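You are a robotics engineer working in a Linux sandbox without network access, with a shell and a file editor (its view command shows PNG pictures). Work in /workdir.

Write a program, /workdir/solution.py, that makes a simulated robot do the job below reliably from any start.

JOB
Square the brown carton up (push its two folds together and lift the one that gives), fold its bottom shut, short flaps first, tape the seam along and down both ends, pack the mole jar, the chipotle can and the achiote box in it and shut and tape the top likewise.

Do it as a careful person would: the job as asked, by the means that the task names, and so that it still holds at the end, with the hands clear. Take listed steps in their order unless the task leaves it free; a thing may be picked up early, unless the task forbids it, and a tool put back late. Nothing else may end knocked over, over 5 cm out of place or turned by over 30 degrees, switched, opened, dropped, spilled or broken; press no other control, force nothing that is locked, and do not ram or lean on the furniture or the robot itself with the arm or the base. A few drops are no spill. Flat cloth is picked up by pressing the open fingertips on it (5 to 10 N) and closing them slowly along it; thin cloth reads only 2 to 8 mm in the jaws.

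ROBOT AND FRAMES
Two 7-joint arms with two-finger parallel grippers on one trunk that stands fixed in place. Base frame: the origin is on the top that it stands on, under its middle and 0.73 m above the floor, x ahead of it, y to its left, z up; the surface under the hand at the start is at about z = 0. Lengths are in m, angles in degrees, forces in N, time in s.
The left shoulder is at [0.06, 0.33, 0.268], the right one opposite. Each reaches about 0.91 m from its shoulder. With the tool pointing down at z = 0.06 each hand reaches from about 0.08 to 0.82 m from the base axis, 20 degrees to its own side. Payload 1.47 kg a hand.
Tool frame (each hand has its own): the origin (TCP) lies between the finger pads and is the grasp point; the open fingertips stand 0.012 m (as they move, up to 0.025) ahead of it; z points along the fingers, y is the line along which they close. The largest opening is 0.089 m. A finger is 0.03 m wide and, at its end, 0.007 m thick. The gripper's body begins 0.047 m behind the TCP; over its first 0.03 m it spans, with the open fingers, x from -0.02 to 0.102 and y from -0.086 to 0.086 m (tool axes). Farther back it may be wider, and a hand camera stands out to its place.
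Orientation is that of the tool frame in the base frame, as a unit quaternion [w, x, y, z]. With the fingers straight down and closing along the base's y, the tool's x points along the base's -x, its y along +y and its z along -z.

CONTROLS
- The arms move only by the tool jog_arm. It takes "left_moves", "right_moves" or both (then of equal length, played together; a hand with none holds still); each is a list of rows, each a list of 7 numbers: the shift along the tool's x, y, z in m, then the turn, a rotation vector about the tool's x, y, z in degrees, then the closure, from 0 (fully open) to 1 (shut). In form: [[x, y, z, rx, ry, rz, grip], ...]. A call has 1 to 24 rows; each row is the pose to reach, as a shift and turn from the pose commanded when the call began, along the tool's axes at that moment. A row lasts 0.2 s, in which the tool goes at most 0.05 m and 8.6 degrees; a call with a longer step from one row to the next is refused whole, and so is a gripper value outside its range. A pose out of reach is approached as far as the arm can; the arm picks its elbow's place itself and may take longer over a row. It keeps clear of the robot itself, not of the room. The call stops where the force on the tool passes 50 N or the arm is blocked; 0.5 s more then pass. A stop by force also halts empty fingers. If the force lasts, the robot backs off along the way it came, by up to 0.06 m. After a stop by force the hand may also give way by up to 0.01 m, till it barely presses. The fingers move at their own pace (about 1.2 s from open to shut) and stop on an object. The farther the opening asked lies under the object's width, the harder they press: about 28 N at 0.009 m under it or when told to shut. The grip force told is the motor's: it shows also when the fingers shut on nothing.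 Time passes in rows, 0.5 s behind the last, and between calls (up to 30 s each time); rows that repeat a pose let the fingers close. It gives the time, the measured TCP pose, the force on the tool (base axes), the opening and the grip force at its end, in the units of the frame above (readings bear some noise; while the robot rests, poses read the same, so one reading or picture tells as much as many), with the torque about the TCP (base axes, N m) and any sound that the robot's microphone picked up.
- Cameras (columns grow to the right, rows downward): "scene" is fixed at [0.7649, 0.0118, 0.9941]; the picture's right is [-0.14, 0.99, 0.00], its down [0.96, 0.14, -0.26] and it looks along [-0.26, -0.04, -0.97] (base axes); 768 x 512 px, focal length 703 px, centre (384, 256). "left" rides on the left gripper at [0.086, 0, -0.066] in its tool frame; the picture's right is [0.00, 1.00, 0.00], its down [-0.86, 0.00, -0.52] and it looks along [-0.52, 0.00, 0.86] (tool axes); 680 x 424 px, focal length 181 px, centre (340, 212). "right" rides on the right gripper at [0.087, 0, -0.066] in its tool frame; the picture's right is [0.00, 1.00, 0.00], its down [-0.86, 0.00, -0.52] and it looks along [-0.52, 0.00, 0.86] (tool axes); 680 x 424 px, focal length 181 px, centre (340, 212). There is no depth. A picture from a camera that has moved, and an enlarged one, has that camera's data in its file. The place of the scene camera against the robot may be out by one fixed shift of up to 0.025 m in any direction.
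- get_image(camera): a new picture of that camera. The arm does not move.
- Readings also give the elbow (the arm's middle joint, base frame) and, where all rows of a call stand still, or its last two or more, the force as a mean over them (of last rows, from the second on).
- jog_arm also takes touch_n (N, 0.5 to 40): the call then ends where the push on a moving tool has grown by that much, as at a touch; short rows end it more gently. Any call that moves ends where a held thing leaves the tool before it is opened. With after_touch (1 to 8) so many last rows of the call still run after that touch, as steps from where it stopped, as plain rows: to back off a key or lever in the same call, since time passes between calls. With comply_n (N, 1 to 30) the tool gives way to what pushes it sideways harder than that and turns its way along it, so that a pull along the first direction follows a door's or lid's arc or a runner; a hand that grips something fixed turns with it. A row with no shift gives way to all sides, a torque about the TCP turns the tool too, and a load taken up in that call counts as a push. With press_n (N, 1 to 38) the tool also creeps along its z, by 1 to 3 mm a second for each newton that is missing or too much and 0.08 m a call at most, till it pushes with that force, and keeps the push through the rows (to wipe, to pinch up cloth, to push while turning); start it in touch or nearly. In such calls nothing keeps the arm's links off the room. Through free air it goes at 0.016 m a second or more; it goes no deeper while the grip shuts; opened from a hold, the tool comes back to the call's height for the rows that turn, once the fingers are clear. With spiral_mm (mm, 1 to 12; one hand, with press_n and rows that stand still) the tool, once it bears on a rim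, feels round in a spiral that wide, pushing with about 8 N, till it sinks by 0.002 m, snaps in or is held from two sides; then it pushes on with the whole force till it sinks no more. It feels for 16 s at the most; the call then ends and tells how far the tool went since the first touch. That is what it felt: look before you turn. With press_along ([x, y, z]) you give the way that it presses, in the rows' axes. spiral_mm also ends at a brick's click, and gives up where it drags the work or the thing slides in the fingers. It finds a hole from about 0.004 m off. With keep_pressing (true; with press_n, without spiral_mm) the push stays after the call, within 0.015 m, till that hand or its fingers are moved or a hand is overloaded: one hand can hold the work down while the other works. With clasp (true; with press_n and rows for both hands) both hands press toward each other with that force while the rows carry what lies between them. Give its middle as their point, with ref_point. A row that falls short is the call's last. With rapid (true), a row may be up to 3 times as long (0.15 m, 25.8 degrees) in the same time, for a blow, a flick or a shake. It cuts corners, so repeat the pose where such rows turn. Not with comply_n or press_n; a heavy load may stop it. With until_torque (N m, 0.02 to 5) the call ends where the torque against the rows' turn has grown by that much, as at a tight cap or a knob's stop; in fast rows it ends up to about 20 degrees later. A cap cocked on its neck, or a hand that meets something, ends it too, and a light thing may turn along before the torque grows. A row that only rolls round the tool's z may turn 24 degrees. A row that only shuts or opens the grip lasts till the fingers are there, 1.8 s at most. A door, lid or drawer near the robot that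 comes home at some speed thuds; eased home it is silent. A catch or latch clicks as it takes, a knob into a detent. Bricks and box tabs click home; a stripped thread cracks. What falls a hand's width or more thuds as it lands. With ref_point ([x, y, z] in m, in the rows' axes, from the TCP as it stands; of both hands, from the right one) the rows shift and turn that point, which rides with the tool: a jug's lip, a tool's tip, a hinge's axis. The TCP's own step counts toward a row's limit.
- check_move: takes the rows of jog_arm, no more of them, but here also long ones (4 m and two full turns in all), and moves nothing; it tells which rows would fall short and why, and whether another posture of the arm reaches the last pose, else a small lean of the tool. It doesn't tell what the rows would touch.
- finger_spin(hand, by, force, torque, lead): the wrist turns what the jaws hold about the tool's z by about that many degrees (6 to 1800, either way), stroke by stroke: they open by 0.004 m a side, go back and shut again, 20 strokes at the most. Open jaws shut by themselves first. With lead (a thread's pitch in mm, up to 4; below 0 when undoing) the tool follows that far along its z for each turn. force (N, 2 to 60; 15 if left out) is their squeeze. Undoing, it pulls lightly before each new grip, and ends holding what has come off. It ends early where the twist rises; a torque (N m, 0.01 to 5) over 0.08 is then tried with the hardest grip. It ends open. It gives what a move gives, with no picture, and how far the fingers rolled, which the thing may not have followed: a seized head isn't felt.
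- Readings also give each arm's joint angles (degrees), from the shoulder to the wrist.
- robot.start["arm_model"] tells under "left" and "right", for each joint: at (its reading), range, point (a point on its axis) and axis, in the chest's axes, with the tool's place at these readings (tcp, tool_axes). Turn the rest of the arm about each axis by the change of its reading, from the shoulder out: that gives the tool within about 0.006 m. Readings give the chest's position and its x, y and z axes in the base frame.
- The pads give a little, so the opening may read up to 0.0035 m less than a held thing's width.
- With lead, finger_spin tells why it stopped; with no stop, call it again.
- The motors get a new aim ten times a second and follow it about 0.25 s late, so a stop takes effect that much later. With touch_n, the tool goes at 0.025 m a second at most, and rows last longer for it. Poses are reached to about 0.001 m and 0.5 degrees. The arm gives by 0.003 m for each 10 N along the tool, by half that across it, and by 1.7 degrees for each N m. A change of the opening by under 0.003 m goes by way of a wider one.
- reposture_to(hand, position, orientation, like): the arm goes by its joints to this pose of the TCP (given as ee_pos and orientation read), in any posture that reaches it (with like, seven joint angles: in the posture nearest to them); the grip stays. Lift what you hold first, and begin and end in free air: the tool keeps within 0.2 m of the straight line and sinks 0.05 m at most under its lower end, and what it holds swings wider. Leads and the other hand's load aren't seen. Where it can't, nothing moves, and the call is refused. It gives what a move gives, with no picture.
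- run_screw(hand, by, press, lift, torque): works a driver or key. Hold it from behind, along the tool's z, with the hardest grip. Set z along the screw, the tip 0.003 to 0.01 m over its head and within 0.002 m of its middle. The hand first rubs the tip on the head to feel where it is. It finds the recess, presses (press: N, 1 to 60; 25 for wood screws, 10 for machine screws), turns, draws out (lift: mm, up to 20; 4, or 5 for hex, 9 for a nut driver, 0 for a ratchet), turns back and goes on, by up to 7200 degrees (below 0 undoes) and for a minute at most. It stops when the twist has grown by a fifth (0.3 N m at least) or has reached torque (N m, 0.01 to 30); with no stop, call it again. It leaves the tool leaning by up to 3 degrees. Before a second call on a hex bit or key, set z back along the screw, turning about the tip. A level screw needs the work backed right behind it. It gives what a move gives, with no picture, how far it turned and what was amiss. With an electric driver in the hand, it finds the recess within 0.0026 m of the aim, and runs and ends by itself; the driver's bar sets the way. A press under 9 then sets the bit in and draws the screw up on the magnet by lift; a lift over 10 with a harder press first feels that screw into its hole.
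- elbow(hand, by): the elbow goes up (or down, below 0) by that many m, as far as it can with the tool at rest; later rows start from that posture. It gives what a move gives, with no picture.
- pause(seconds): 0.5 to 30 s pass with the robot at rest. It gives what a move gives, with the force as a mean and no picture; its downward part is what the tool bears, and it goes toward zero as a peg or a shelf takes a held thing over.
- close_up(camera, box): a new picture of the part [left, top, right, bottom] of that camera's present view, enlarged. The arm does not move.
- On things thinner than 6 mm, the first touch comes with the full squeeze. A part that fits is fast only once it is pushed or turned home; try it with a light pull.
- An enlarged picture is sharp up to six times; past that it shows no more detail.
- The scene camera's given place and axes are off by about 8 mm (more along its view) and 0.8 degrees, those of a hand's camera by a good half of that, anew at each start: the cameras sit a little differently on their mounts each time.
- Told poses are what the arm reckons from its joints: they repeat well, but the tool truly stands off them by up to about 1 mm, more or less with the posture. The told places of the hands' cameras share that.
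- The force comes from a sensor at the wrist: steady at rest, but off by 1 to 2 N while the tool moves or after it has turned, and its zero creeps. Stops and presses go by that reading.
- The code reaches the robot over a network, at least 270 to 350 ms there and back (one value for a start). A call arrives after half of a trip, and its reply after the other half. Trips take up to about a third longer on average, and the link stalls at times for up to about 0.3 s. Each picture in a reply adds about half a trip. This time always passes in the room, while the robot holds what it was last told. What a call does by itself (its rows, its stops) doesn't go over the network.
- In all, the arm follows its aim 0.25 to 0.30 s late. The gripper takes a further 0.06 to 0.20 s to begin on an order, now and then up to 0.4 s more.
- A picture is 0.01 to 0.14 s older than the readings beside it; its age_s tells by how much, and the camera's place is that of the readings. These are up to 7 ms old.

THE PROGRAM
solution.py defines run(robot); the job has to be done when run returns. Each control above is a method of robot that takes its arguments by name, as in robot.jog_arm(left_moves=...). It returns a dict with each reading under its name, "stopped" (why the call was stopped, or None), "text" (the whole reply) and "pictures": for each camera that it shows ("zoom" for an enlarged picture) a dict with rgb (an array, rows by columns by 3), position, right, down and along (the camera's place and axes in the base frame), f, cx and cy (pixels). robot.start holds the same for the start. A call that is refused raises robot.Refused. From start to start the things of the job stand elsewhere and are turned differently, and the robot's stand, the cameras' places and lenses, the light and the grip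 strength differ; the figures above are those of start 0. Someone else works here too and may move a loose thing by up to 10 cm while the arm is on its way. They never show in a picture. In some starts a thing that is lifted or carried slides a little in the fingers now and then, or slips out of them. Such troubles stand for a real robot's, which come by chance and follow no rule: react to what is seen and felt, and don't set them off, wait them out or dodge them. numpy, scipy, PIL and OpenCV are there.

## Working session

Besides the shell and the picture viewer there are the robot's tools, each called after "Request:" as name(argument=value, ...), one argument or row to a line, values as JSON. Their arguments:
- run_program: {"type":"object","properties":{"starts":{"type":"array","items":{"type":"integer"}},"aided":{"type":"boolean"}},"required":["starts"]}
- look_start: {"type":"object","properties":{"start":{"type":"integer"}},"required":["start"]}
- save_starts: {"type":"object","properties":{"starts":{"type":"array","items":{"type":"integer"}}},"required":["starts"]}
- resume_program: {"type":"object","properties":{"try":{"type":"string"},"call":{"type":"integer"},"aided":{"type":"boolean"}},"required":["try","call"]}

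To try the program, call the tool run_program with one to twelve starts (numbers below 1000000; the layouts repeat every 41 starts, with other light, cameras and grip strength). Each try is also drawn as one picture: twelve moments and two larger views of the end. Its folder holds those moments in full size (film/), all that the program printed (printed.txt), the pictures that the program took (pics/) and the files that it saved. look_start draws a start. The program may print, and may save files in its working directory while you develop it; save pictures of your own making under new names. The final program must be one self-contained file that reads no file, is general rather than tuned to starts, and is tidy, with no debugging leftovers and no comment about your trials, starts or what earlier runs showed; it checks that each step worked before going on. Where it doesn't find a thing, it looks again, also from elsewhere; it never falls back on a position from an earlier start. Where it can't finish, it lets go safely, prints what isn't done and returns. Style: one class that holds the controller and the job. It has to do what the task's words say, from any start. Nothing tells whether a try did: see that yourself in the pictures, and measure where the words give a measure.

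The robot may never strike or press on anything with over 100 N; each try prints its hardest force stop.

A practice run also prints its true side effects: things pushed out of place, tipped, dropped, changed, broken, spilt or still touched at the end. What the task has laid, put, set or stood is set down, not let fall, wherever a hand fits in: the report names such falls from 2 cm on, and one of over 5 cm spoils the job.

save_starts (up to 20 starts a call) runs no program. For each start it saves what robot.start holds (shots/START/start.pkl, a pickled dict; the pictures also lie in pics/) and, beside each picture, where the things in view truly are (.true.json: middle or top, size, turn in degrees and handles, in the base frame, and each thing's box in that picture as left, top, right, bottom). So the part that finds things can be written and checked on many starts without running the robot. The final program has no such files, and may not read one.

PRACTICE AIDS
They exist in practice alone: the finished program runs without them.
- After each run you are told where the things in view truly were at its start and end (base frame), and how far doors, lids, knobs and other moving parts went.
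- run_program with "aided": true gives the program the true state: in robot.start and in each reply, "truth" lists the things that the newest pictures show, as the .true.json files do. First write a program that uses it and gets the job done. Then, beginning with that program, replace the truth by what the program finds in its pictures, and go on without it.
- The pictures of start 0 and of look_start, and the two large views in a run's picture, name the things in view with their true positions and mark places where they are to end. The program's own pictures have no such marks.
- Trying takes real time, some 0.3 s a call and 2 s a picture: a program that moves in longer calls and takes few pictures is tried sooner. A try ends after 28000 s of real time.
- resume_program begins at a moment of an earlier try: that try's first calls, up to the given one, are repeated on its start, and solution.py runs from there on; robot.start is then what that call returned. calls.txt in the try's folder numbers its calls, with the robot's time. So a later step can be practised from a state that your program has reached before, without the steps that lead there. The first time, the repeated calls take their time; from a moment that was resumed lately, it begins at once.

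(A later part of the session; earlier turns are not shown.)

Request:
resume_program(
  try="016_start27",
  call=38,
  aided=true,
)

```text
start 27: the program ran to its end; ended at 117 s after 36 calls; force stops 2, the hardest at 66 N; side effects: pantry box back bottom is still touched; pantry box front bottom is still touched; picture: runs/017_start27/film.png
truly, at the start (base frame, m): mole jar middle [0.476, 0.28, 0.038], turned -104.0 degrees; brown carton inside top [0.575, -0.16, 0.089], turned 90.0 degrees; chipotle can middle [0.389, 0.319, 0.027], turned -122.0 degrees; achiote box middle [0.302, 0.358, 0.019], turned -110.0 degrees; carton leaflet middle [0.22, -0.075, 0.133], turned 90.0 degrees; brown carton left top flap middle [0.44, -0.195, 0.009], turned to 0.0 degrees (shut 90.0, open 0.0); brown carton front top flap middle [0.436, -0.16, 0.002], turned to 0.0 degrees (shut 90.0, open 0.0); brown carton back top flap middle [0.436, 0.01, 0.012], turned to 0.0 degrees (shut 90.0, open 0.0); brown carton left wall middle [0.53, -0.195, 0.009], turned to 2.0 degrees (shut 90.0, open 0.0); aluminum tray middle [0.389, 0.319, 0.007], turned -114.0 degrees; brown carton back wall middle [0.53, 0.01, 0.012], turned to 178.0 degrees (shut 90.0, open 0.0); brown carton left bottom flap middle [0.62, -0.195, 0.009], turned to 0.0 degrees (shut 90.0, open 0.0); brown carton front bottom flap middle [0.624, -0.16, 0.002], turned to 0.0 degrees (shut 90.0, open 0.0); brown carton back bottom flap middle [0.624, 0.01, 0.012], turned to 0.0 degrees (shut 90.0, open 0.0); red tape gun middle [0.511, -0.415, 0.029], turned -180.0 degrees
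truly, at the end (base frame, m): brown carton middle [0.621, -0.166, 0.197], turned 48.0 degrees; mole jar middle [0.476, 0.28, 0.038], turned -104.0 degrees; brown carton inside top [0.549, -0.1, 0.198], turned 48.0 degrees; chipotle can middle [0.389, 0.319, 0.027], turned -122.0 degrees; achiote box middle [0.302, 0.358, 0.019], turned -110.0 degrees; brown carton front bottom flap middle [0.586, -0.134, 0.278], turned to 7.2 degrees (shut 90.0, open 0.0); brown carton back bottom flap middle [0.478, -0.037, 0.204], turned to 7.1 degrees (shut 90.0, open 0.0); brown carton back wall middle [0.506, -0.062, 0.118], turned to 90.1 degrees (shut 90.0, open 0.0); brown carton right bottom flap middle [0.597, -0.035, 0.212], turned to 70.9 degrees (shut 90.0, open 0.0); brown carton left bottom flap middle [0.489, -0.155, 0.212], turned to 71.1 degrees (shut 90.0, open 0.0); brown carton right wall middle [0.645, -0.024, 0.158], turned to 89.9 degrees (shut 90.0, open 0.0); brown carton left wall middle [0.482, -0.204, 0.158], turned to 89.9 degrees (shut 90.0, open 0.0); brown carton front top flap middle [0.653, -0.195, 0.114], turned to -0.1 degrees (shut 90.0, open 0.0); brown carton back top flap middle [0.541, -0.093, 0.037], turned to 5.7 degrees (shut 90.0, open 0.0); brown carton right top flap middle [0.676, -0.051, 0.078], turned to -0.1 degrees (shut 90.0, open 0.0); brown carton left top flap middle [0.512, -0.232, 0.078], turned to 0.2 degrees (shut 90.0, open 0.0)
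truly, parts that move: brown carton left top flap turns from 90 (shut) to 0 (open) degrees: 0 at the start, 0 to 0.2 on the way, 0.2 at the end; brown carton front top flap turns from 90 (shut) to 0 (open) degrees: 0 at the start, -0.1 to 0.7 on the way, -0.1 at the end; brown carton back top flap turns from 90 (shut) to 0 (open) degrees: 0 at the start, -0.3 to 5.7 on the way, 5.7 at the end; brown carton left wall turns from 90 (shut) to 0 (open) degrees: 2 at the start, 2 to 126.4 on the way, 89.9 at the end; brown carton back wall turns from 90 (shut) to 0 (open) degrees: 178 at the start, 53.6 to 178 on the way, 90.1 at the end; brown carton left bottom flap turns from 90 (shut) to 0 (open) degrees: 0 at the start, -0.2 to 132.1 on the way, 71.1 at the end; brown carton front bottom flap turns from 90 (shut) to 0 (open) degrees: 0 at the start, -1.5 to 7.2 on the way, 7.2 at the end; brown carton back bottom flap turns from 90 (shut) to 0 (open) degrees: 0 at the start, -1.5 to 7.1 on the way, 7.1 at the end
start wall [66.9]  [0.532, -0.102, 0.181] 64.0 F [ 0.  -0.4  0.2] [0.7 0.2 0.1]
reach left 0.9 [ 27.  34.   2.  55.  -1.  91. -21.]
reach right 1.0 [ 15.  -4.   3. 106.   0.  78.  68.]
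swing right [15. -2.  3. 95.  0. 88. 68.] [27.2 -2.6 -8.3 94.9 -0.6 87.6 68.6] None
swing right [ 15.  -4.   3. 106.   0.  78.  68.] [ 26.8  -3.7  -8.  106.   -0.7  77.7  68.7] None
pinch 0.0036 0.0036 wall [66.5]  [0.531, -0.103, 0.181] 64.0 F [-0.2 -0.1 -0.1] [1.  1.3 0.4]
over wall [126.3]  [0.514, -0.026, 0.184] 89.0 F [-0.6 -0.7 -0.6] [ 1.2  1.5 -0.8]
back wall [90.0]  [0.529, -0.076, 0.181] 90.0 F [-0.1  0.3 -0.3] [ 0.9  0.1 -0.5]
 [ 0.53  -0.197  0.241] [ 0.9  0.1 -0.5] [-0.05, 0.08, -0.06] [-0.1  0.3 -0.3]
free wall [87.7]  [0.53, -0.079, 0.181] 91.0 F [0.2 0.2 0. ] [0.4 0.9 0. ]
MARK square 58 t=91
45 wall [85.4] Bb=-2 Fb=-1 Lb=44 Rb=44 [0.53, -0.082, 0.181] 90.0 F [-0.4  4.1  1.3] [ 0.2 -3.1  2.3]
90 wall [87.7] Bb=-2 Fb=-2 Lb=85 Rb=85 [0.531, -0.079, 0.181] 89.0 F [0.8 2.7 5. ] [-1.5 -2.2  5.9]
130 wall [87.7] Bb=-2 Fb=-2 Lb=132 Rb=132 [0.53, -0.079, 0.181] 89.0 F [ 0.5 -1.2  2.9] [0.2 1.9 3.6]
shorts wall [87.9] Bb=-1 Bt=1 Fb=-1 Lb=71 Rb=71 [0.53, -0.079, 0.181] 89.0 F [-0.3 -0.2 -0.2] [0.1 0.2 0.1]
MARK shorts 67 t=106
halt ['left', 'right'] True in row 8 (left hand): the force on the tool passed its limit at 66 N (the readings are from 
45 wall [89.9] Bb=7 Fb=7 Lb=71 Rb=71 [0.532, -0.09, 0.184] 84.0 F [-2.7  0.2  1. ] [ 2.5 -0.2 -0.1]
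halt ['left', 'right'] True in row 4 (left hand): the force on the tool passed its limit at 63 N (the readings are from 
90 wall [89.9] Bb=7 Fb=7 Lb=71 Rb=71 [0.529, -0.095, 0.181] 82.0 F [-3.4  0.5 -0.5] [ 4.1 -0.4 -0.4]
MARK held 72 t=114
halt ['left', 'right'] True in row 2 (left hand): the arm was blocked (hand on something outside); the commanded pose is
longs wall [89.9] Bb=7 Bt=6 Fb=7 Lb=71 Rb=71 [0.549, -0.1, 0.198] 48.0 F [-2.4  2.1 -0.5] [ 3.4 -0.2  3.1]
MARK longs 74 t=116
```

```bash
cd /workdir && (head -2; tail -2) < runs/017_start27/calls.txt; tail -2 runs/017_start27/calls.txt; cp exp.py dev/exp_fold.py; cat dev/common.py > exp.py; cat >> exp.py <<'EOF'
def run(robot):
    b=Dev(robot,state=('017_start27','shorts'))
    c=V(.53,-.077,0); u=Y; a=X
    b.show('start'); b.robot.pause(seconds=10); b.show('10s')
    def at(d,z,lean=0): return {h:poke(h,c+SIDE[h]*u*(.122-.017-d)+UP*(.1835+z),u,lean) for h in HANDS}
    def cyc(d,z,t):
        both(b,[at(.035,.05)]); both(b,[at(.035,-.03),at(d,z)],step=.01); b.show('bent')
        if t: b.reply=b.robot.pause(seconds=t); b.show('held')
        both(b,[at(.035,-.03),at(.035,.05)]); b.show('  free')
    cyc(.035,-.035,15)
    cyc(.029,-.05,0)
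    cyc(.02,-.055,0)
    b.robot.pause(seconds=20); b.show('20s'); b.mark('shorts')
EOF
python3 build.py exp.py
```

```text
1 2.1 s jog_arm
2 7.8 s reposture_to
73 116.2 s jog_arm
74 116.6 s get_image
73 116.2 s jog_arm
74 116.6 s get_image
```

Request:
resume_program(
  try="017_start27",
  call=67,
  aided=true,
)

```text
start 27: the program ran to its end; ended at 178 s after 22 calls; force stops 0; side effects: none; picture: runs/018_start27/film.png
truly, at the start (base frame, m): mole jar middle [0.476, 0.28, 0.038], turned -104.0 degrees; brown carton inside top [0.575, -0.16, 0.089], turned 90.0 degrees; chipotle can middle [0.389, 0.319, 0.027], turned -122.0 degrees; achiote box middle [0.302, 0.358, 0.019], turned -110.0 degrees; carton leaflet middle [0.22, -0.075, 0.133], turned 90.0 degrees; brown carton left top flap middle [0.44, -0.195, 0.009], turned to 0.0 degrees (shut 90.0, open 0.0); brown carton front top flap middle [0.436, -0.16, 0.002], turned to 0.0 degrees (shut 90.0, open 0.0); brown carton back top flap middle [0.436, 0.01, 0.012], turned to 0.0 degrees (shut 90.0, open 0.0); brown carton left wall middle [0.53, -0.195, 0.009], turned to 2.0 degrees (shut 90.0, open 0.0); aluminum tray middle [0.389, 0.319, 0.007], turned -114.0 degrees; brown carton back wall middle [0.53, 0.01, 0.012], turned to 178.0 degrees (shut 90.0, open 0.0); brown carton left bottom flap middle [0.62, -0.195, 0.009], turned to 0.0 degrees (shut 90.0, open 0.0); brown carton front bottom flap middle [0.624, -0.16, 0.002], turned to 0.0 degrees (shut 90.0, open 0.0); brown carton back bottom flap middle [0.624, 0.01, 0.012], turned to 0.0 degrees (shut 90.0, open 0.0); red tape gun middle [0.511, -0.415, 0.029], turned -180.0 degrees
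truly, at the end (base frame, m): brown carton middle [0.617, -0.083, 0.137], turned 89.0 degrees; mole jar middle [0.476, 0.28, 0.038], turned -104.0 degrees; brown carton inside top [0.53, -0.08, 0.181], turned 89.0 degrees; chipotle can middle [0.389, 0.319, 0.027], turned -122.0 degrees; achiote box middle [0.302, 0.358, 0.019], turned -110.0 degrees; brown carton left bottom flap middle [0.529, -0.157, 0.174], turned to 101.8 degrees (shut 90.0, open 0.0); brown carton right bottom flap middle [0.53, 0.003, 0.174], turned to 102.1 degrees (shut 90.0, open 0.0); brown carton front bottom flap middle [0.618, -0.083, 0.23], turned to -1.4 degrees (shut 90.0, open 0.0); brown carton back bottom flap middle [0.442, -0.072, 0.23], turned to -1.4 degrees (shut 90.0, open 0.0); brown carton left wall middle [0.527, -0.199, 0.137], turned to 87.7 degrees (shut 90.0, open 0.0); brown carton right wall middle [0.533, 0.045, 0.137], turned to 87.7 degrees (shut 90.0, open 0.0); brown carton back wall middle [0.443, -0.072, 0.137], turned to 92.3 degrees (shut 90.0, open 0.0); brown carton left top flap middle [0.527, -0.199, 0.047], turned to -0.0 degrees (shut 90.0, open 0.0); brown carton right top flap middle [0.533, 0.045, 0.047], turned to -0.0 degrees (shut 90.0, open 0.0); brown carton front top flap middle [0.616, -0.083, 0.043], turned to 0.8 degrees (shut 90.0, open 0.0); brown carton back top flap middle [0.444, -0.072, 0.043], turned to 0.6 degrees (shut 90.0, open 0.0)
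truly, parts that move: brown carton left top flap turns from 90 (shut) to 0 (open) degrees: 0 at the start, 0 to 0 on the way, -0 at the end; brown carton front top flap turns from 90 (shut) to 0 (open) degrees: 0 at the start, 0 to 0.8 on the way, 0.8 at the end; brown carton back top flap turns from 90 (shut) to 0 (open) degrees: 0 at the start, 0 to 1.2 on the way, 0.6 at the end; brown carton left wall turns from 90 (shut) to 0 (open) degrees: 2 at the start, 2 to 126.4 on the way, 87.7 at the end; brown carton back wall turns from 90 (shut) to 0 (open) degrees: 178 at the start, 53.6 to 178 on the way, 92.3 at the end; brown carton left bottom flap turns from 90 (shut) to 0 (open) degrees: 0 at the start, -0.2 to 158.8 on the way, 101.8 at the end; brown carton front bottom flap turns from 90 (shut) to 0 (open) degrees: 0 at the start, -1.5 to 0 on the way, -1.4 at the end; brown carton back bottom flap turns from 90 (shut) to 0 (open) degrees: 0 at the start, -1.5 to 0 on the way, -1.4 at the end
start wall [87.9] Bb=-1 Bt=1 Fb=-1 Lb=71 Rb=71 [0.53, -0.079, 0.181] 89.0 F [-0.3  0.2 -0.2] [0.7 0.6 0.2]
10s wall [87.9] Bb=-1 Bt=1 Fb=-1 Lb=71 Rb=71 [0.53, -0.079, 0.181] 89.0 F [-0.3  0.2 -0.2] [0.7 0.6 0.2]
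bent wall [87.8] Bb=-1 Fb=-1 Lb=133 Rb=130 [0.53, -0.079, 0.181] 89.0 F [ 0.  -1.   3.1] [0.4 1.8 4.2]
held wall [87.8] Bb=-1 Fb=-1 Lb=134 Rb=131 [0.53, -0.079, 0.181] 89.0 F [ 0.1 -1.   3.2] [0.7 1.5 3.8]
  free wall [87.7] Bb=-1 Fb=-1 Lb=81 Rb=91 [0.53, -0.079, 0.181] 89.0 F [-0.4  0.  -0.3] [0.4 0.3 0.1]
bent wall [87.7] Bb=-1 Fb=-1 Lb=149 Rb=147 [0.53, -0.079, 0.181] 89.0 F [ 0.6 -2.2  2.2] [0.4 2.3 2.5]
  free wall [87.7] Bb=-1 Fb=-1 Lb=97 Rb=98 [0.53, -0.08, 0.181] 89.0 F [-0.4  0.2 -0.2] [0.3 0.3 0.1]
bent wall [87.7] Bb=-1 Fb=-1 Lb=159 Rb=158 [0.53, -0.08, 0.181] 89.0 F [ 0.2 -2.4  1.8] [0.  2.8 2.1]
  free wall [87.7] Bb=-1 Fb=-1 Lb=102 Rb=102 [0.53, -0.08, 0.181] 89.0 F [ 0.2 -0.4 -0.4] [ 0.6  1.  -0.2]
20s wall [87.7] Bb=-1 Fb=-1 Lb=102 Rb=102 [0.53, -0.08, 0.181] 89.0 F [ 0.2 -0.4 -0.4] [ 0.6  1.  -0.2]
MARK shorts 89 t=156
```

```bash
cd /workdir
cat dev/common.py > exp.py; cat >> exp.py <<'EOF'
def run(robot):
    b=Dev(robot,state=('018_start27','shorts'))
    c=V(.53,-.077,0); u=Y; a=X
    def long(phi,r=.07,off=.009,st=0,up=0):
        return {h:poke(h,c-SIDE[h]*a*(.087-r*sin(phi)+off*cos(phi))+UP*(up+.1875+r*cos(phi)+.011*sin(phi))+SIDE[h]*u*st,u,35) for h in HANDS}
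    both(b,[long(0,off=.035,up=.06,st=.06)]); both(b,[long(0,off=.035)])
    both(b,[long(p) for p in range(0,46,15)],step=.01); b.show('45')
    both(b,[long(60,.06,st=.005),long(75,.055,st=.015),long(90,.05,st=.025)],step=.01); b.show('90'); b.mark('held')
    both(b,[long(60,.06,st=.005),long(30),long(10)],step=.01); b.show('free')
    both(b,[long(30),long(60,.06,st=.005),long(75,.055,st=.03),long(90,.05,st=.06)],step=.01); b.show('90')
    P=c+.06*u+(.1875+.011)*UP
    b.move({'left':[poke('left',P-a*.037*(1-f)+UP*.003*f,u,35,1-.76*f,-0+5) for f in np.linspace(.1,1,10)]}); b.show('open')
    b.move({'left':[poke('left',P-.006*UP,u,35,.24)]},step=.002); b.show('hold')
    b.shift('right',V(0,-.06,.1)); b.show('one'); b.mark('one'); b.peek('scene',P,.12)
EOF
python3 build.py exp.py
```

```text
(no output)
```

Request:
resume_program(
  try="018_start27",
  call=89,
  aided=true,
)

```text
start 27: the program ran to its end; ended at 205 s after 18 calls; force stops 0; side effects: pantry box back bottom is still touched; pantry box front bottom is still touched; picture: runs/019_start27/film.png
truly, at the start (base frame, m): mole jar middle [0.476, 0.28, 0.038], turned -104.0 degrees; brown carton inside top [0.575, -0.16, 0.089], turned 90.0 degrees; chipotle can middle [0.389, 0.319, 0.027], turned -122.0 degrees; achiote box middle [0.302, 0.358, 0.019], turned -110.0 degrees; carton leaflet middle [0.22, -0.075, 0.133], turned 90.0 degrees; brown carton left top flap middle [0.44, -0.195, 0.009], turned to 0.0 degrees (shut 90.0, open 0.0); brown carton front top flap middle [0.436, -0.16, 0.002], turned to 0.0 degrees (shut 90.0, open 0.0); brown carton back top flap middle [0.436, 0.01, 0.012], turned to 0.0 degrees (shut 90.0, open 0.0); brown carton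 left wall middle [0.53, -0.195, 0.009], turned to 2.0 degrees (shut 90.0, open 0.0); aluminum tray middle [0.389, 0.319, 0.007], turned -114.0 degrees; brown carton back wall middle [0.53, 0.01, 0.012], turned to 178.0 degrees (shut 90.0, open 0.0); brown carton left bottom flap middle [0.62, -0.195, 0.009], turned to 0.0 degrees (shut 90.0, open 0.0); brown carton front bottom flap middle [0.624, -0.16, 0.002], turned to 0.0 degrees (shut 90.0, open 0.0); brown carton back bottom flap middle [0.624, 0.01, 0.012], turned to 0.0 degrees (shut 90.0, open 0.0); red tape gun middle [0.511, -0.415, 0.029], turned -180.0 degrees
truly, at the end (base frame, m): brown carton middle [0.628, -0.098, 0.136], turned 80.0 degrees; mole jar middle [0.476, 0.28, 0.038], turned -104.0 degrees; brown carton inside top [0.542, -0.083, 0.181], turned 80.0 degrees; achiote box middle [0.302, 0.358, 0.019], turned -110.0 degrees; brown carton right bottom flap middle [0.556, -0.004, 0.183], turned to 90.0 degrees (shut 90.0, open 0.0); brown carton back bottom flap middle [0.5, -0.073, 0.189], turned to 87.7 degrees (shut 90.0, open 0.0); brown carton right wall middle [0.564, 0.038, 0.136], turned to 89.2 degrees (shut 90.0, open 0.0); brown carton front bottom flap middle [0.585, -0.09, 0.189], turned to 87.1 degrees (shut 90.0, open 0.0); brown carton back wall middle [0.457, -0.065, 0.136], turned to 90.8 degrees (shut 90.0, open 0.0); brown carton left bottom flap middle [0.529, -0.159, 0.182], turned to 91.4 degrees (shut 90.0, open 0.0); brown carton right top flap middle [0.564, 0.038, 0.047], turned to -0.0 degrees (shut 90.0, open 0.0); brown carton left wall middle [0.521, -0.201, 0.137], turned to 89.2 degrees (shut 90.0, open 0.0); brown carton front top flap middle [0.626,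 -0.098, 0.043], turned to 2.3 degrees (shut 90.0, open 0.0); brown carton left top flap middle [0.521, -0.201, 0.047], turned to -0.0 degrees (shut 90.0, open 0.0); carton leaflet middle [0.22, -0.075, 0.133], turned 90.0 degrees; red tape gun middle [0.511, -0.415, 0.029], turned -180.0 degrees
truly, parts that move: brown carton left top flap turns from 90 (shut) to 0 (open) degrees: 0 at the start, 0 to 0 on the way, -0 at the end; brown carton front top flap turns from 90 (shut) to 0 (open) degrees: 0 at the start, 0 to 2.3 on the way, 2.3 at the end; brown carton back top flap turns from 90 (shut) to 0 (open) degrees: 0 at the start, 0 to 1.2 on the way, 0.1 at the end; brown carton left wall turns from 90 (shut) to 0 (open) degrees: 2 at the start, 2 to 89.5 on the way, 89.2 at the end; brown carton back wall turns from 90 (shut) to 0 (open) degrees: 178 at the start, 90.5 to 178 on the way, 90.8 at the end; brown carton left bottom flap turns from 90 (shut) to 0 (open) degrees: 0 at the start, 0 to 158.8 on the way, 91.4 at the end; brown carton front bottom flap turns from 90 (shut) to 0 (open) degrees: 0 at the start, -1.4 to 87.1 on the way, 87.1 at the end; brown carton back bottom flap turns from 90 (shut) to 0 (open) degrees: 0 at the start, -1.4 to 87.8 on the way, 87.7 at the end
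45 wall [87.7] Bb=41 Fb=41 Lb=92 Rb=90 [0.531, -0.082, 0.181] 84.0 F [-7.   0.   1.5] [ 6.9 -0.1  1. ]
90 wall [87.7] Bb=80 Fb=82 Ft=2 Lb=92 Rb=90 [0.533, -0.082, 0.181] 84.0 F [-0.2 -3.1  6.2] [0.5 3.5 6.4]
MARK held 95 t=187
free wall [87.7] Bb=41 Fb=42 Ft=1 Lb=91 Rb=90 [0.533, -0.083, 0.181] 84.0 F [-0.1  0.  -0.3] [0.6 0.6 0.2]
90 wall [87.7] Bb=82 Fb=84 Ft=1 Lb=91 Rb=90 [0.533, -0.083, 0.181] 84.0 F [-1.1 -2.9  5.4] [1.2 3.7 5.8]
open wall [89.5] Bb=82 Fb=82 Ft=1 Lb=91 Rb=90 [0.54, -0.082, 0.181] 79.0 F [-5.1 -0.6  5.5] [4.6 1.8 6.5]
hold wall [89.5] Bb=88 Fb=87 Ft=2 Lb=91 Rb=90 [0.542, -0.082, 0.181] 79.0 F [-3.5 -1.4  9.6] [ 1.9 -0.3  2.4]
one wall [89.2] Bb=88 Fb=87 Ft=2 Lb=91 Rb=90 [0.542, -0.083, 0.181] 80.0 F [-2.3 -1.3  9.5] [0.4 0.5 0. ]
MARK one 105 t=203
```

```bash
cd /workdir && cp exp.py dev/exp_long.py && cat >> dev/common.py <<'EOF'
ROLLER=V(-.188,-.034,.008)
GUNBALLS=np.array([(-.188,-.034,.008,.03),(-.084,.026,.008,.058),(-.14,-.025,.008,.03),(.1,0,.008,.02),(.06,0,.008,.02),(-.04,0,.008,.03)])
NONE=(np.array([[0,0,5.]]),np.array([.01]))
def gunpose(c,u,s,z,tilt,lat=0):
    a=np.cross(u,UP); R=rot(a,-tilt)@frame(a,UP)
    return (c+s*u+z*UP+lat*a-R@ROLLER,R,1.)
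EOF
cat dev/common.py > exp.py; cat >> exp.py <<'EOF'
def run(robot):
    b=Dev(robot,state=('019_start27','one'))
    c=V(.5425,-.0815,0); u=rot(UP,80)@X
    b.things['carton']=[block(c+.095*UP,rot(UP,80),(.25,.18,.19))]
    R=frame(-UP,X); P=V(.604-.045,-.398,.037)
    b.reach('right',[(P+.1*UP,R,.4),(P,R,.4),(P+.2*UP,R,1)])
    b.go('right',P); b.go('right',grip=1.); b.shift('right',.15*UP,step=.02); b.ft('gun %.4f'%b.width('right'))
    del b.things['gun']; b.load['right']=GUNBALLS
    g=lambda s,z,t: gunpose(c,u,s,z,t)
    b.reach('right',[g(-.16,.135,0),g(-.136,.135,0),g(-.136,.2,0),g(0,.2,0),g(.136,.2,55),g(.136,.13,55)],avoid=NONE)
    b.reply=b.robot.pause(seconds=.5); b.ft('ready'); b.mark('ready')
    b.peek('right',c-.16*u+.135*UP,.07)
    b.move({'right':[g(-.128,.135,0)]},step=.005); b.ft('wall'); b.show()
    b.move({'right':[g(-.128,.18,0)]},step=.005); b.ft('up'); b.peek('right',c-.136*u+.18*UP,.07)
    b.move({'right':[g(-.124,.195,0),g(-.115,.197,0),g(-.08,.197,0)]},step=.004); b.ft('top'); b.peek('right',c-.1*u+.19*UP,.07)
    b.move({'right':[g(0,.197,0)]},step=.008); b.ft('mid'); b.peek('right',c-.05*u+.19*UP,.1); b.show(); b.mark('mid')
    b.peek('scene',c+.19*UP,.15)
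EOF
python3 build.py exp.py;  python3 dev/mock.py 27 019_start27 one 2>&1| grep -E "reach|Error|Trouble"
```

```text
reach right 1.0 [ -1.  13.  -7. 117.   2.  50.  -9.]
reach right 0.6 [  21.  -33.   -3.  162. -139.   48.  148.]
```

Request:
resume_program(
  try="019_start27",
  call=105,
  aided=true,
)

```text
start 27: the program ran to its end; ended at 240 s after 21 calls; force stops 0; side effects: pantry box back bottom is still touched; pantry box front bottom is still touched; tape gun is still touched; picture: runs/020_start27/film.png
truly, at the start (base frame, m): mole jar middle [0.476, 0.28, 0.038], turned -104.0 degrees; brown carton inside top [0.575, -0.16, 0.089], turned 90.0 degrees; chipotle can middle [0.389, 0.319, 0.027], turned -122.0 degrees; achiote box middle [0.302, 0.358, 0.019], turned -110.0 degrees; carton leaflet middle [0.22, -0.075, 0.133], turned 90.0 degrees; brown carton left top flap middle [0.44, -0.195, 0.009], turned to 0.0 degrees (shut 90.0, open 0.0); brown carton front top flap middle [0.436, -0.16, 0.002], turned to 0.0 degrees (shut 90.0, open 0.0); brown carton back top flap middle [0.436, 0.01, 0.012], turned to 0.0 degrees (shut 90.0, open 0.0); brown carton left wall middle [0.53, -0.195, 0.009], turned to 2.0 degrees (shut 90.0, open 0.0); aluminum tray middle [0.389, 0.319, 0.007], turned -114.0 degrees; brown carton back wall middle [0.53, 0.01, 0.012], turned to 178.0 degrees (shut 90.0, open 0.0); brown carton left bottom flap middle [0.62, -0.195, 0.009], turned to 0.0 degrees (shut 90.0, open 0.0); brown carton front bottom flap middle [0.624, -0.16, 0.002], turned to 0.0 degrees (shut 90.0, open 0.0); brown carton back bottom flap middle [0.624, 0.01, 0.012], turned to 0.0 degrees (shut 90.0, open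 0.0); red tape gun middle [0.511, -0.415, 0.029], turned -180.0 degrees
truly, at the end (base frame, m): brown carton middle [0.643, -0.059, 0.136], turned 83.0 degrees; mole jar middle [0.476, 0.28, 0.038], turned -104.0 degrees; brown carton inside top [0.557, -0.049, 0.181], turned 83.0 degrees; brown carton back bottom flap middle [0.514, -0.04, 0.191], turned to 84.8 degrees (shut 90.0, open 0.0); brown carton right bottom flap middle [0.565, 0.031, 0.183], turned to 90.0 degrees (shut 90.0, open 0.0); red tape gun middle [0.532, -0.158, 0.345], turned -94.0 degrees; brown carton front bottom flap middle [0.6, -0.054, 0.187], turned to 90.3 degrees (shut 90.0, open 0.0); brown carton back wall middle [0.471, -0.035, 0.136], turned to 91.5 degrees (shut 90.0, open 0.0); brown carton right wall middle [0.571, 0.074, 0.136], turned to 88.5 degrees (shut 90.0, open 0.0); brown carton left bottom flap middle [0.549, -0.125, 0.182], turned to 91.3 degrees (shut 90.0, open 0.0); brown carton left wall middle [0.543, -0.168, 0.136], turned to 88.5 degrees (shut 90.0, open 0.0); brown carton back top flap middle [0.47, -0.035, 0.043], turned to -1.1 degrees (shut 90.0, open 0.0); brown carton right top flap middle [0.571, 0.074, 0.047], turned to -0.0 degrees (shut 90.0, open 0.0); brown carton front top flap middle [0.642, -0.059, 0.043], turned to 1.7 degrees (shut 90.0, open 0.0); brown carton left top flap middle [0.543, -0.168, 0.047], turned to -0.0 degrees (shut 90.0, open 0.0); carton leaflet middle [0.22, -0.075, 0.133], turned 90.0 degrees
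truly, parts that move: brown carton left top flap turns from 90 (shut) to 0 (open) degrees: 0 at the start, 0 to 0 on the way, -0 at the end; brown carton front top flap turns from 90 (shut) to 0 (open) degrees: 0 at the start, 0 to 2.3 on the way, 1.7 at the end; brown carton back top flap turns from 90 (shut) to 0 (open) degrees: 0 at the start, -1.4 to 0.9 on the way, -1.1 at the end; brown carton left wall turns from 90 (shut) to 0 (open) degrees: 2 at the start, 2 to 89.5 on the way, 88.5 at the end; brown carton back wall turns from 90 (shut) to 0 (open) degrees: 178 at the start, 90.5 to 178 on the way, 91.5 at the end; brown carton left bottom flap turns from 90 (shut) to 0 (open) degrees: 0 at the start, 0 to 101.8 on the way, 91.3 at the end; brown carton front bottom flap turns from 90 (shut) to 0 (open) degrees: 0 at the start, -1.4 to 90.3 on the way, 90.3 at the end; brown carton back bottom flap turns from 90 (shut) to 0 (open) degrees: 0 at the start, -1.4 to 87.8 on the way, 84.8 at the end
reach right 1.0 [ -1.  13.  -7. 117.   2.  50.  -9.]
gun 0.0221 [ 0.559 -0.398  0.187] [ 0.6  0.6 -4.3] [-0.01, -0.21, 0.0] [-2.  -1.6  9.5]
reach right 0.6 [  21.  -33.   -3.  162. -139.   48.  148.]
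ready [ 0.501 -0.271  0.323] [ 0.   0.1 -4.1] [0.08, 0.04, -0.02] [-1.9 -1.8  9.4]
MARK ready 114 t=223
wall [ 0.506 -0.24   0.323] [-0.1 -2.  -3.8] [-0.32, 0.11, -0.08] [-0.7 -1.3  8.8]
 wall [88.1] Bb=87 Bt=-1 Fb=88 Ft=2 Lb=91 Rb=90 [0.547, -0.083, 0.181] 82.0 F [-0.7 -1.3  8.8] [-0.1 -2.  -3.8]
up [ 0.506 -0.24   0.368] [-0.4 -1.4 -4.1] [-0.25, 0.13, -0.06] [-0.7 -1.   8.2]
top [ 0.515 -0.195  0.39 ] [-0.6 -6.4  4.2] [-1.28, 0.3, -0.17] [-1.   1.8  8.1] heard: rip
mid [ 0.53  -0.118  0.388] [-1.2 -8.4  2.6] [-1.72, 0.29, -0.05] [0.4 3.2 5.9]
 wall [88.5] Bb=85 Bt=-1 Fb=90 Ft=2 Lb=91 Rb=90 [0.557, -0.049, 0.181] 83.0 F [0.4 3.2 5.9] [-1.2 -8.4  2.6]
MARK mid 124 t=237
```

```bash
cd /workdir && ./last.sh 3 512 zoom
```

```text
126 239.2 s close_up
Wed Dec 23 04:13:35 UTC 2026
```

View /tmp/m.png

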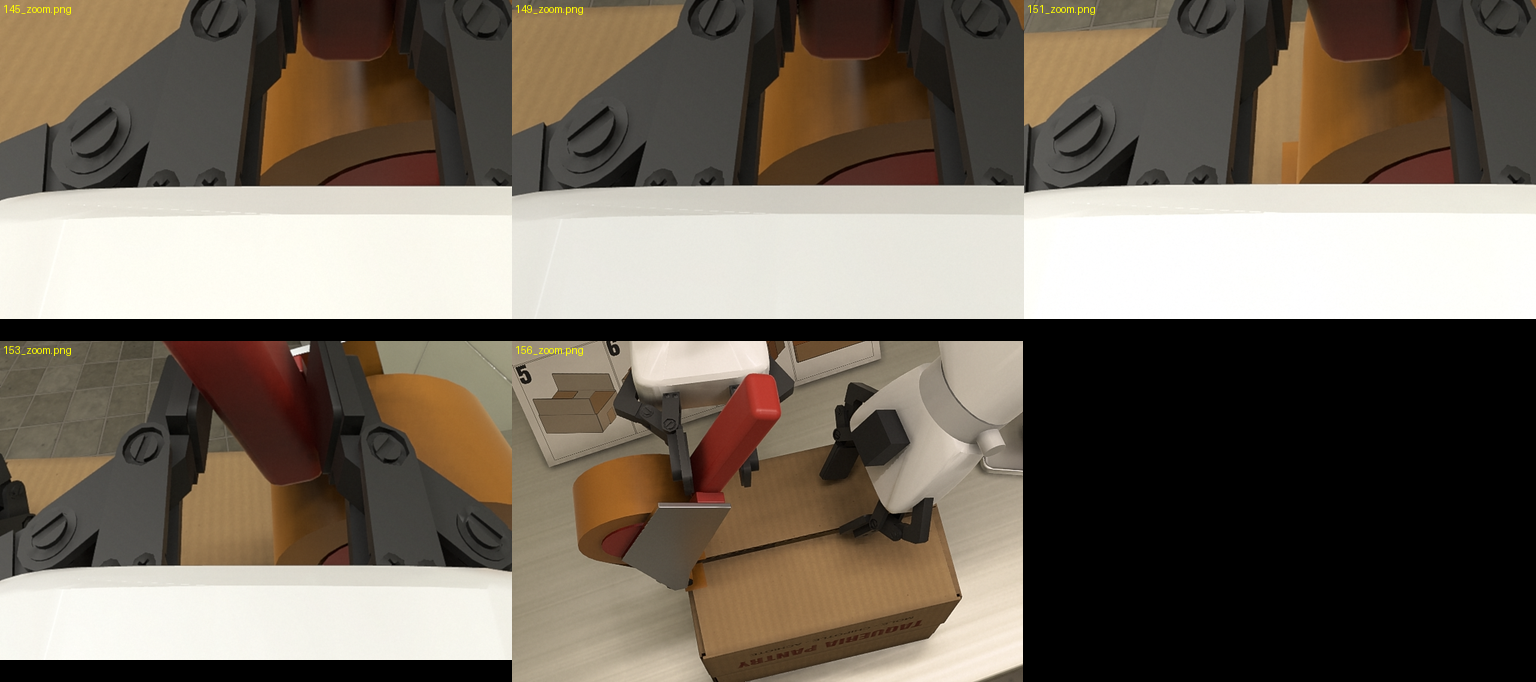

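```bash
cd /workdir
cp exp.py dev/exp_tape.py; python3 - <<'EOF'
import sys; sys.path.insert(0,'dev')
from lib import *
from PIL import Image
L=readlog('runs/020_start27')
for i,(n,k,o) in enumerate(L[9:]):
    if n=='jog_arm': print(i,n,o['right_gripper_width'],o['right_gripper_force'],[l for l in o['text'].split('\n') if not l.startswith(('left','right','chest','time'))])
print([t for t in L[-2][2]['truth'] if 'tape' in t['name']], L[-4][2].keys())
im=Image.open('runs/020_start27/film.png'); im.crop((0,600,1280,1000)).save('/tmp/m.png')
EOF
```

```text
2 jog_arm 0.0221 27.9 []
4 jog_arm 0.0221 27.7 []
6 jog_arm 0.0265 27.4 ['heard: rip']
8 jog_arm 0.0351 28.3 []
[{'name': 'red tape gun', 'centre': [0.532, -0.158, 0.345], 'size': [0.307, 0.125, 0.058], 'yaw': -95.0, 'tilt': 92, 'foot_top_z': [0.178, 0.511], 'handles': [[0.538, -0.103, 0.422]]}] dict_keys(['stopped', 'text', '2.43 times; it has an f, cx and cy of its own', 'truth'])
```

View /tmp/m.png

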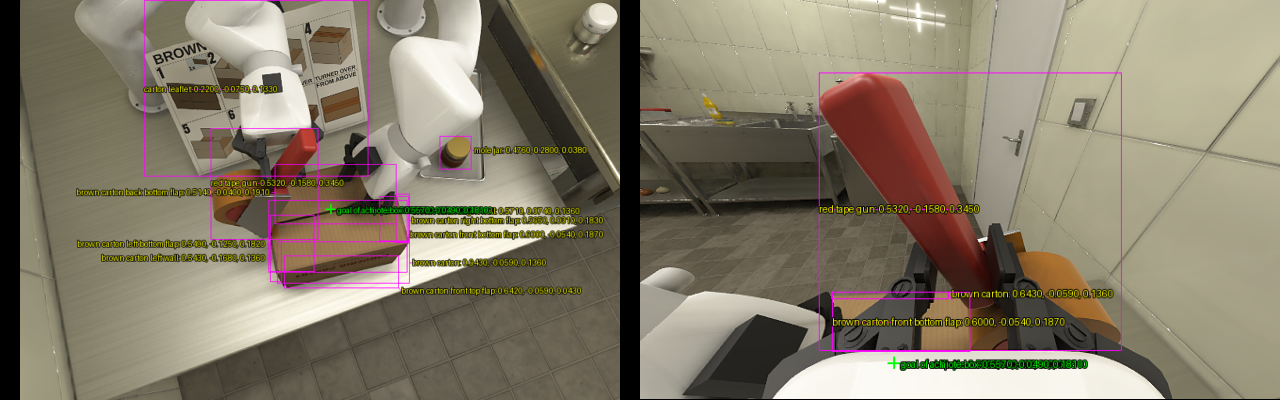

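```bash
cd /workdir && cat >> dev/common.py <<'EOF'
def gft(b,tag,u):
    """force on gun less weight in (along, lateral, up); moment about lateral axis"""
    a=np.cross(u,UP); F=b.force('right')+4.1*UP; G=b.force('left')
    x=[l for l in b.reply['text'].split('\n') if not l.startswith(('left','right','chest','time','stopped','hardest','stops so'))]
    print(tag,'R(%.1f %.1f %.1f) M%.2f w%.1f L(%.1f %.1f %.1f)'%(F@u,F@a,F[2],np.array(b.reply['right_torque'])@a,1e3*b.width('right'),G@u,G@a,G[2]),*x)
EOF
cat dev/common.py > exp.py; cat >> exp.py <<'EOF'
def run(robot):
    b=Dev(robot,state=('020_start27','ready'))
    c=V(.5425,-.0815,0); u=rot(UP,80)@X
    def g(s,z,t,**k): b.move({'right':[gunpose(c,u,s,z,t)]},step=.005,**k); gft(b,'%.3f %.3f %d'%(s,z,t),u)
    b.shift('left',-.009*UP,step=.002); b.show('press')
    g(-.136,.135,0); g(-.128,.135,0); g(-.122,.135,0); b.show()
    for z in (.145,.155,.165,.175,.185): g(-.124,z,0)
    b.show()
    g(-.128,.195,-10); g(-.124,.198,-30); b.mark('corner')
    for s in (-.115,-.105,-.095,-.08,-.06,-.04): g(s,.195,-30)
    b.show(); b.peek('left',c-.05*u+.19*UP,.07); b.peek('scene',c+.19*UP,.12); b.mark('mid')
EOF
python3 build.py exp.py
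```

```text
(no output)
```

Request:
resume_program(
  try="020_start27",
  call=114,
  aided=true,
)

```text
start 27: the program ran to its end; ended at 256 s after 24 calls; force stops 0; side effects: pantry box back bottom is still touched; tape gun is still touched; picture: runs/021_start27/film.png
truly, at the start (base frame, m): mole jar middle [0.476, 0.28, 0.038], turned -104.0 degrees; brown carton inside top [0.575, -0.16, 0.089], turned 90.0 degrees; chipotle can middle [0.389, 0.319, 0.027], turned -122.0 degrees; achiote box middle [0.302, 0.358, 0.019], turned -110.0 degrees; carton leaflet middle [0.22, -0.075, 0.133], turned 90.0 degrees; brown carton left top flap middle [0.44, -0.195, 0.009], turned to 0.0 degrees (shut 90.0, open 0.0); brown carton front top flap middle [0.436, -0.16, 0.002], turned to 0.0 degrees (shut 90.0, open 0.0); brown carton back top flap middle [0.436, 0.01, 0.012], turned to 0.0 degrees (shut 90.0, open 0.0); brown carton left wall middle [0.53, -0.195, 0.009], turned to 2.0 degrees (shut 90.0, open 0.0); aluminum tray middle [0.389, 0.319, 0.007], turned -114.0 degrees; brown carton back wall middle [0.53, 0.01, 0.012], turned to 178.0 degrees (shut 90.0, open 0.0); brown carton left bottom flap middle [0.62, -0.195, 0.009], turned to 0.0 degrees (shut 90.0, open 0.0); brown carton front bottom flap middle [0.624, -0.16, 0.002], turned to 0.0 degrees (shut 90.0, open 0.0); brown carton back bottom flap middle [0.624, 0.01, 0.012], turned to 0.0 degrees (shut 90.0, open 0.0); red tape gun middle [0.511, -0.415, 0.029], turned -180.0 degrees
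truly, at the end (base frame, m): brown carton middle [0.647, -0.031, 0.136], turned 82.0 degrees; mole jar middle [0.476, 0.28, 0.038], turned -104.0 degrees; brown carton inside top [0.561, -0.019, 0.181], turned 82.0 degrees; achiote box middle [0.302, 0.358, 0.019], turned -110.0 degrees; brown carton back bottom flap middle [0.518, -0.008, 0.187], turned to 90.3 degrees (shut 90.0, open 0.0); brown carton front bottom flap middle [0.604, -0.025, 0.187], turned to 90.3 degrees (shut 90.0, open 0.0); red tape gun middle [0.518, -0.238, 0.298], turned 79.0 degrees; brown carton right bottom flap middle [0.571, 0.062, 0.183], turned to 90.8 degrees (shut 90.0, open 0.0); brown carton back wall middle [0.476, -0.002, 0.136], turned to 91.7 degrees (shut 90.0, open 0.0); brown carton left bottom flap middle [0.552, -0.095, 0.182], turned to 91.3 degrees (shut 90.0, open 0.0); brown carton right wall middle [0.578, 0.104, 0.136], turned to 88.3 degrees (shut 90.0, open 0.0); brown carton left wall middle [0.544, -0.137, 0.136], turned to 88.3 degrees (shut 90.0, open 0.0); brown carton back top flap middle [0.474, -0.002, 0.043], turned to -1.7 degrees (shut 90.0, open 0.0); brown carton right top flap middle [0.578, 0.104, 0.047], turned to -0.0 degrees (shut 90.0, open 0.0); brown carton front top flap middle [0.646, -0.031, 0.043], turned to 1.7 degrees (shut 90.0, open 0.0); carton leaflet middle [0.22, -0.075, 0.133], turned 90.0 degrees
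truly, parts that move: brown carton left top flap turns from 90 (shut) to 0 (open) degrees: 0 at the start, 0 to 0 on the way, -0 at the end; brown carton front top flap turns from 90 (shut) to 0 (open) degrees: 0 at the start, 0 to 3.7 on the way, 1.7 at the end; brown carton back top flap turns from 90 (shut) to 0 (open) degrees: 0 at the start, -3.4 to 0 on the way, -1.7 at the end; brown carton left wall turns from 90 (shut) to 0 (open) degrees: 2 at the start, 2 to 89.2 on the way, 88.3 at the end; brown carton back wall turns from 90 (shut) to 0 (open) degrees: 178 at the start, 90.8 to 178 on the way, 91.7 at the end; brown carton left bottom flap turns from 90 (shut) to 0 (open) degrees: 0 at the start, 0 to 91.4 on the way, 91.3 at the end; brown carton front bottom flap turns from 90 (shut) to 0 (open) degrees: 0 at the start, 0 to 90.3 on the way, 90.3 at the end; brown carton back bottom flap turns from 90 (shut) to 0 (open) degrees: 0 at the start, 0 to 90.3 on the way, 90.3 at the end
press wall [87.9] Bb=90 Bt=-3 Fb=90 Ft=4 Lb=91 Rb=90 [0.547, -0.085, 0.181] 81.0 F [-2.7 -2.3 15.7] [ 0.2 -0.1 -4.1]
-0.136 0.135 0 R(0.4 0.0 -0.1) M0.08 w22.1 L(-2.6 -2.3 15.4)
-0.128 0.135 0 R(-2.5 0.2 -0.8) M-0.43 w22.1 L(-2.6 -2.3 15.5)
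-0.122 0.135 0 R(-4.8 0.2 0.3) M-0.86 w22.1 L(-1.4 -1.0 15.3)
 wall [87.7] Bb=90 Bt=-3 Fb=90 Ft=4 Lb=91 Rb=90 [0.549, -0.084, 0.181] 82.0 F [-1.2 -1.2 15.3] [-0.6 -4.8 -3.8]
-0.124 0.145 0 R(-3.3 -0.2 -0.3) M-0.59 w22.1 L(-1.2 -1.3 15.5)
-0.124 0.155 0 R(-3.1 -0.8 0.0) M-0.58 w22.1 L(-1.4 -1.2 15.2) heard: rip
-0.124 0.165 0 R(-3.1 -0.7 -0.2) M-0.58 w22.1 L(-0.8 -1.3 15.5)
-0.124 0.175 0 R(-3.5 -0.5 -0.3) M-0.57 w22.1 L(-0.8 -1.3 15.7) heard: rip
-0.124 0.185 0 R(-3.5 -0.6 -0.4) M-0.62 w22.1 L(-0.7 -1.7 15.2)
 wall [87.7] Bb=90 Bt=-3 Fb=90 Ft=4 Lb=91 Rb=90 [0.549, -0.083, 0.181] 82.0 F [-1.8 -0.4 15.2] [-1.2 -3.3 -4.5]
-0.128 0.195 -10 R(-0.2 -0.1 1.1) M-0.05 w22.1 L(-1.2 -0.6 14.8)
-0.124 0.198 -30 R(-3.4 0.3 2.2) M-0.39 w22.1 L(-0.8 -0.7 14.6) heard: rip
MARK corner 128 t=244
-0.115 0.195 -30 R(-10.3 -0.6 7.9) M-0.73 w22.1 L(1.9 -0.8 14.5)
-0.105 0.195 -30 R(-11.9 0.5 11.2) M-0.51 w22.1 L(3.9 -1.1 13.9)
-0.095 0.195 -30 R(-11.5 0.1 13.7) M-0.35 w22.1 L(3.8 -0.8 14.0)
-0.080 0.195 -30 R(-13.8 -0.7 14.7) M-0.63 w22.1 L(4.5 0.7 10.1)
-0.060 0.195 -30 R(-10.1 0.5 13.2) M-0.18 w22.1 L(3.4 0.2 5.7)
-0.040 0.195 -30 R(-10.0 0.0 13.2) M-0.10 w22.1 L(2.9 0.3 5.4)
 wall [88.4] Bb=90 Bt=-2 Fb=90 Ft=2 Lb=91 Rb=91 [0.561, -0.019, 0.181] 82.0 F [0.8 2.8 5.4] [-1.7 -9.9  9.1]
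MARK mid 138 t=253
```

```bash
cd /workdir && ./last.sh 2 700 zoom
```

```text
138 255.5 s close_up
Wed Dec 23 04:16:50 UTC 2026
```

View /tmp/m.png

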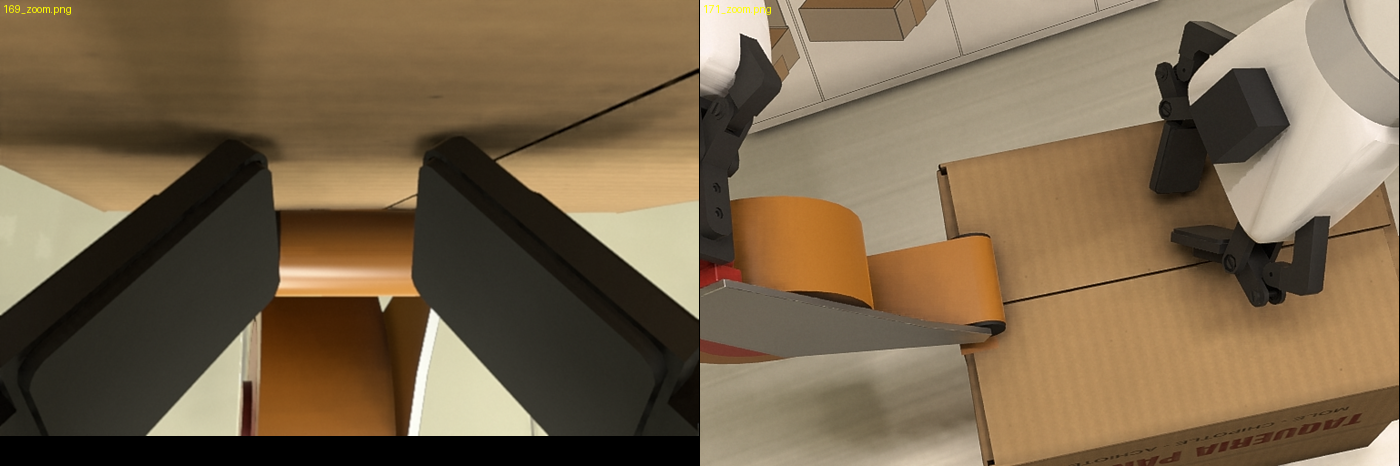

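```bash
cd /workdir && cut -c1-150 runs/010_start27/printed.txt | tail -12; cut -c1-150 runs/011_start27/printed.txt | tail -22; ls runs/009_start27/pics | grep zoom.png; cat runs/021_start27/pics/171_zoom.json
```

```text
touch [ 0.601 -0.249  0.211] [ 0.   0.2 -3. ] [0.13, -0.02, -0.04] [ 0.3 -0.1  0. ]
press [ 0.6   -0.25   0.211] [-0.6  0.   2.9] [0.29, 0.06, -0.03] [ 0.  -0.3  0. ]
MARK press 5 t=42
 [ 0.601 -0.241  0.211] [-0.5 -1.   4.5] [0.14, 0.04, -0.03] [ 0.2  0.  -0.1]
 [ 0.601 -0.221  0.212] [-0.6 -1.6  4.5] [0.13, 0.08, 0.06] [ 0.2  0.  -0.1]
 [ 0.602 -0.191  0.213] [ 0.1 -1.2  5.8] [0.18, 0.09, 0.0] [ 0.1 -0.2  0.1]
 [ 0.602 -0.151  0.214] [ 0.2 -1.7  9.3] [0.19, 0.06, -0.01] [0.4 0.1 0. ]
MARK rolled 13 t=50
 [ 0.6   -0.145  0.217] [ 0.  -0.2 -4.8] [0.08, -0.06, 0.03] [ 0.5 -0.1  0.1]
 [ 0.601 -0.135  0.238] [-0.8  0.  -4.6] [0.08, -0.04, -0.01] [ 0.6 -0.1  0.2]
 [ 0.601 -0.125  0.257] [-0.1  0.  -4. ] [0.08, 0.05, -0.01] [0.3 0.1 0.3]
 wall [2.0]  [0.575, -0.16, 0.089] 90.0 F [0.3 0.1 0.3] [-0.1  0.  -4. ]
press [ 0.562 -0.106  0.153] [ 0.5 -0.1  1.2] [-0.35, 0.07, 0.07] [0.2 0.2 0.2]
 [ 0.562 -0.086  0.152] [-0.2 -0.8  1.9] [-0.52, 0.1, 0.03] [ 0.2  0.  -0.1]
 [ 0.561 -0.036  0.153] [ 0.3 -1.3  2.5] [-0.82, -0.01, 0.02] [ 0.1  0.  -0.2]
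 [ 0.561 -0.031  0.161] [ 0.4  0.2 -3.9] [0.29, 0.07, -0.03] [0.2 0.  0. ]
 [ 0.562 -0.021  0.182] [ 0.6  0.2 -4. ] [0.3, 0.06, -0.02] [ 0.3 -0.1 -0.1]
MARK 55 20 t=68
halt ['right'] True in row 7 (right hand): the force on the tool changed by as much as was asked; the commanded 
touch -20 [ 0.622 -0.196  0.19 ] [ 0.   0.3 -2.3] [0.2, 0.03, -0.02] [ 0.  -0.2  0.1]
press [ 0.623 -0.197  0.189] [-0.3 -0.6  2.9] [0.45, 0.12, -0.07] [0.  0.  0.2]
 [ 0.623 -0.177  0.189] [ 0.3 -1.   2.3] [0.45, 0.03, -0.02] [0.  0.  0.1]
 [ 0.622 -0.127  0.189] [ 0.7 -1.9  3.6] [0.42, 0.06, 0.02] [ 0.1  0.3 -0.3]
 [ 0.622 -0.121  0.196] [ 0.2 -0.3 -4.3] [-0.03, 0.01, 0.04] [-0.1  0.  -0.1]
 [ 0.622 -0.111  0.216] [ 0.2  0.3 -4.4] [-0.02, -0.01, -0.04] [-0.1  0.  -0.1]
MARK -20 29 t=86
halt ['right'] True in row 6 (right hand): the force on the tool changed by as much as was asked; the commanded 
touch -37 [ 0.562 -0.201  0.158] [-0.1  0.4 -2.8] [0.12, -0.01, -0.02] [ 0.3 -0.1  0.2]
press [ 0.562 -0.202  0.157] [-1.2 -2.   3.2] [0.46, 0.13, 0.01] [0.2 0.1 0. ]
 [ 0.563 -0.181  0.156] [-0.2 -2.2  3.7] [0.52, 0.01, -0.07] [0. 0. 0.]
 [ 0.562 -0.131  0.154] [ 0.4 -1.9  2.9] [0.49, -0.06, -0.13] [0.  0.  0.2]
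 [ 0.562 -0.125  0.163] [ 0.   0.2 -3.7] [-0.11, 0.1, -0.03] [-0.1  0.1  0.2]
 [ 0.562 -0.116  0.183] [ 0.3 -0.3 -3.8] [-0.11, 0.09, 0.04] [-0.1  0.4  0. ]
MARK -37 38 t=102
{"position": [0.8071, -0.1574, 1.0077], "right": [0.3343, 0.9425, 0.0], "down": [0.8943, -0.3172, -0.3156], "along": [-0.2974, 0.1055, -0.9489], "f": 1728.3, "cx": 418.6, "cy": 263.2, "age_s": 0.051}
```

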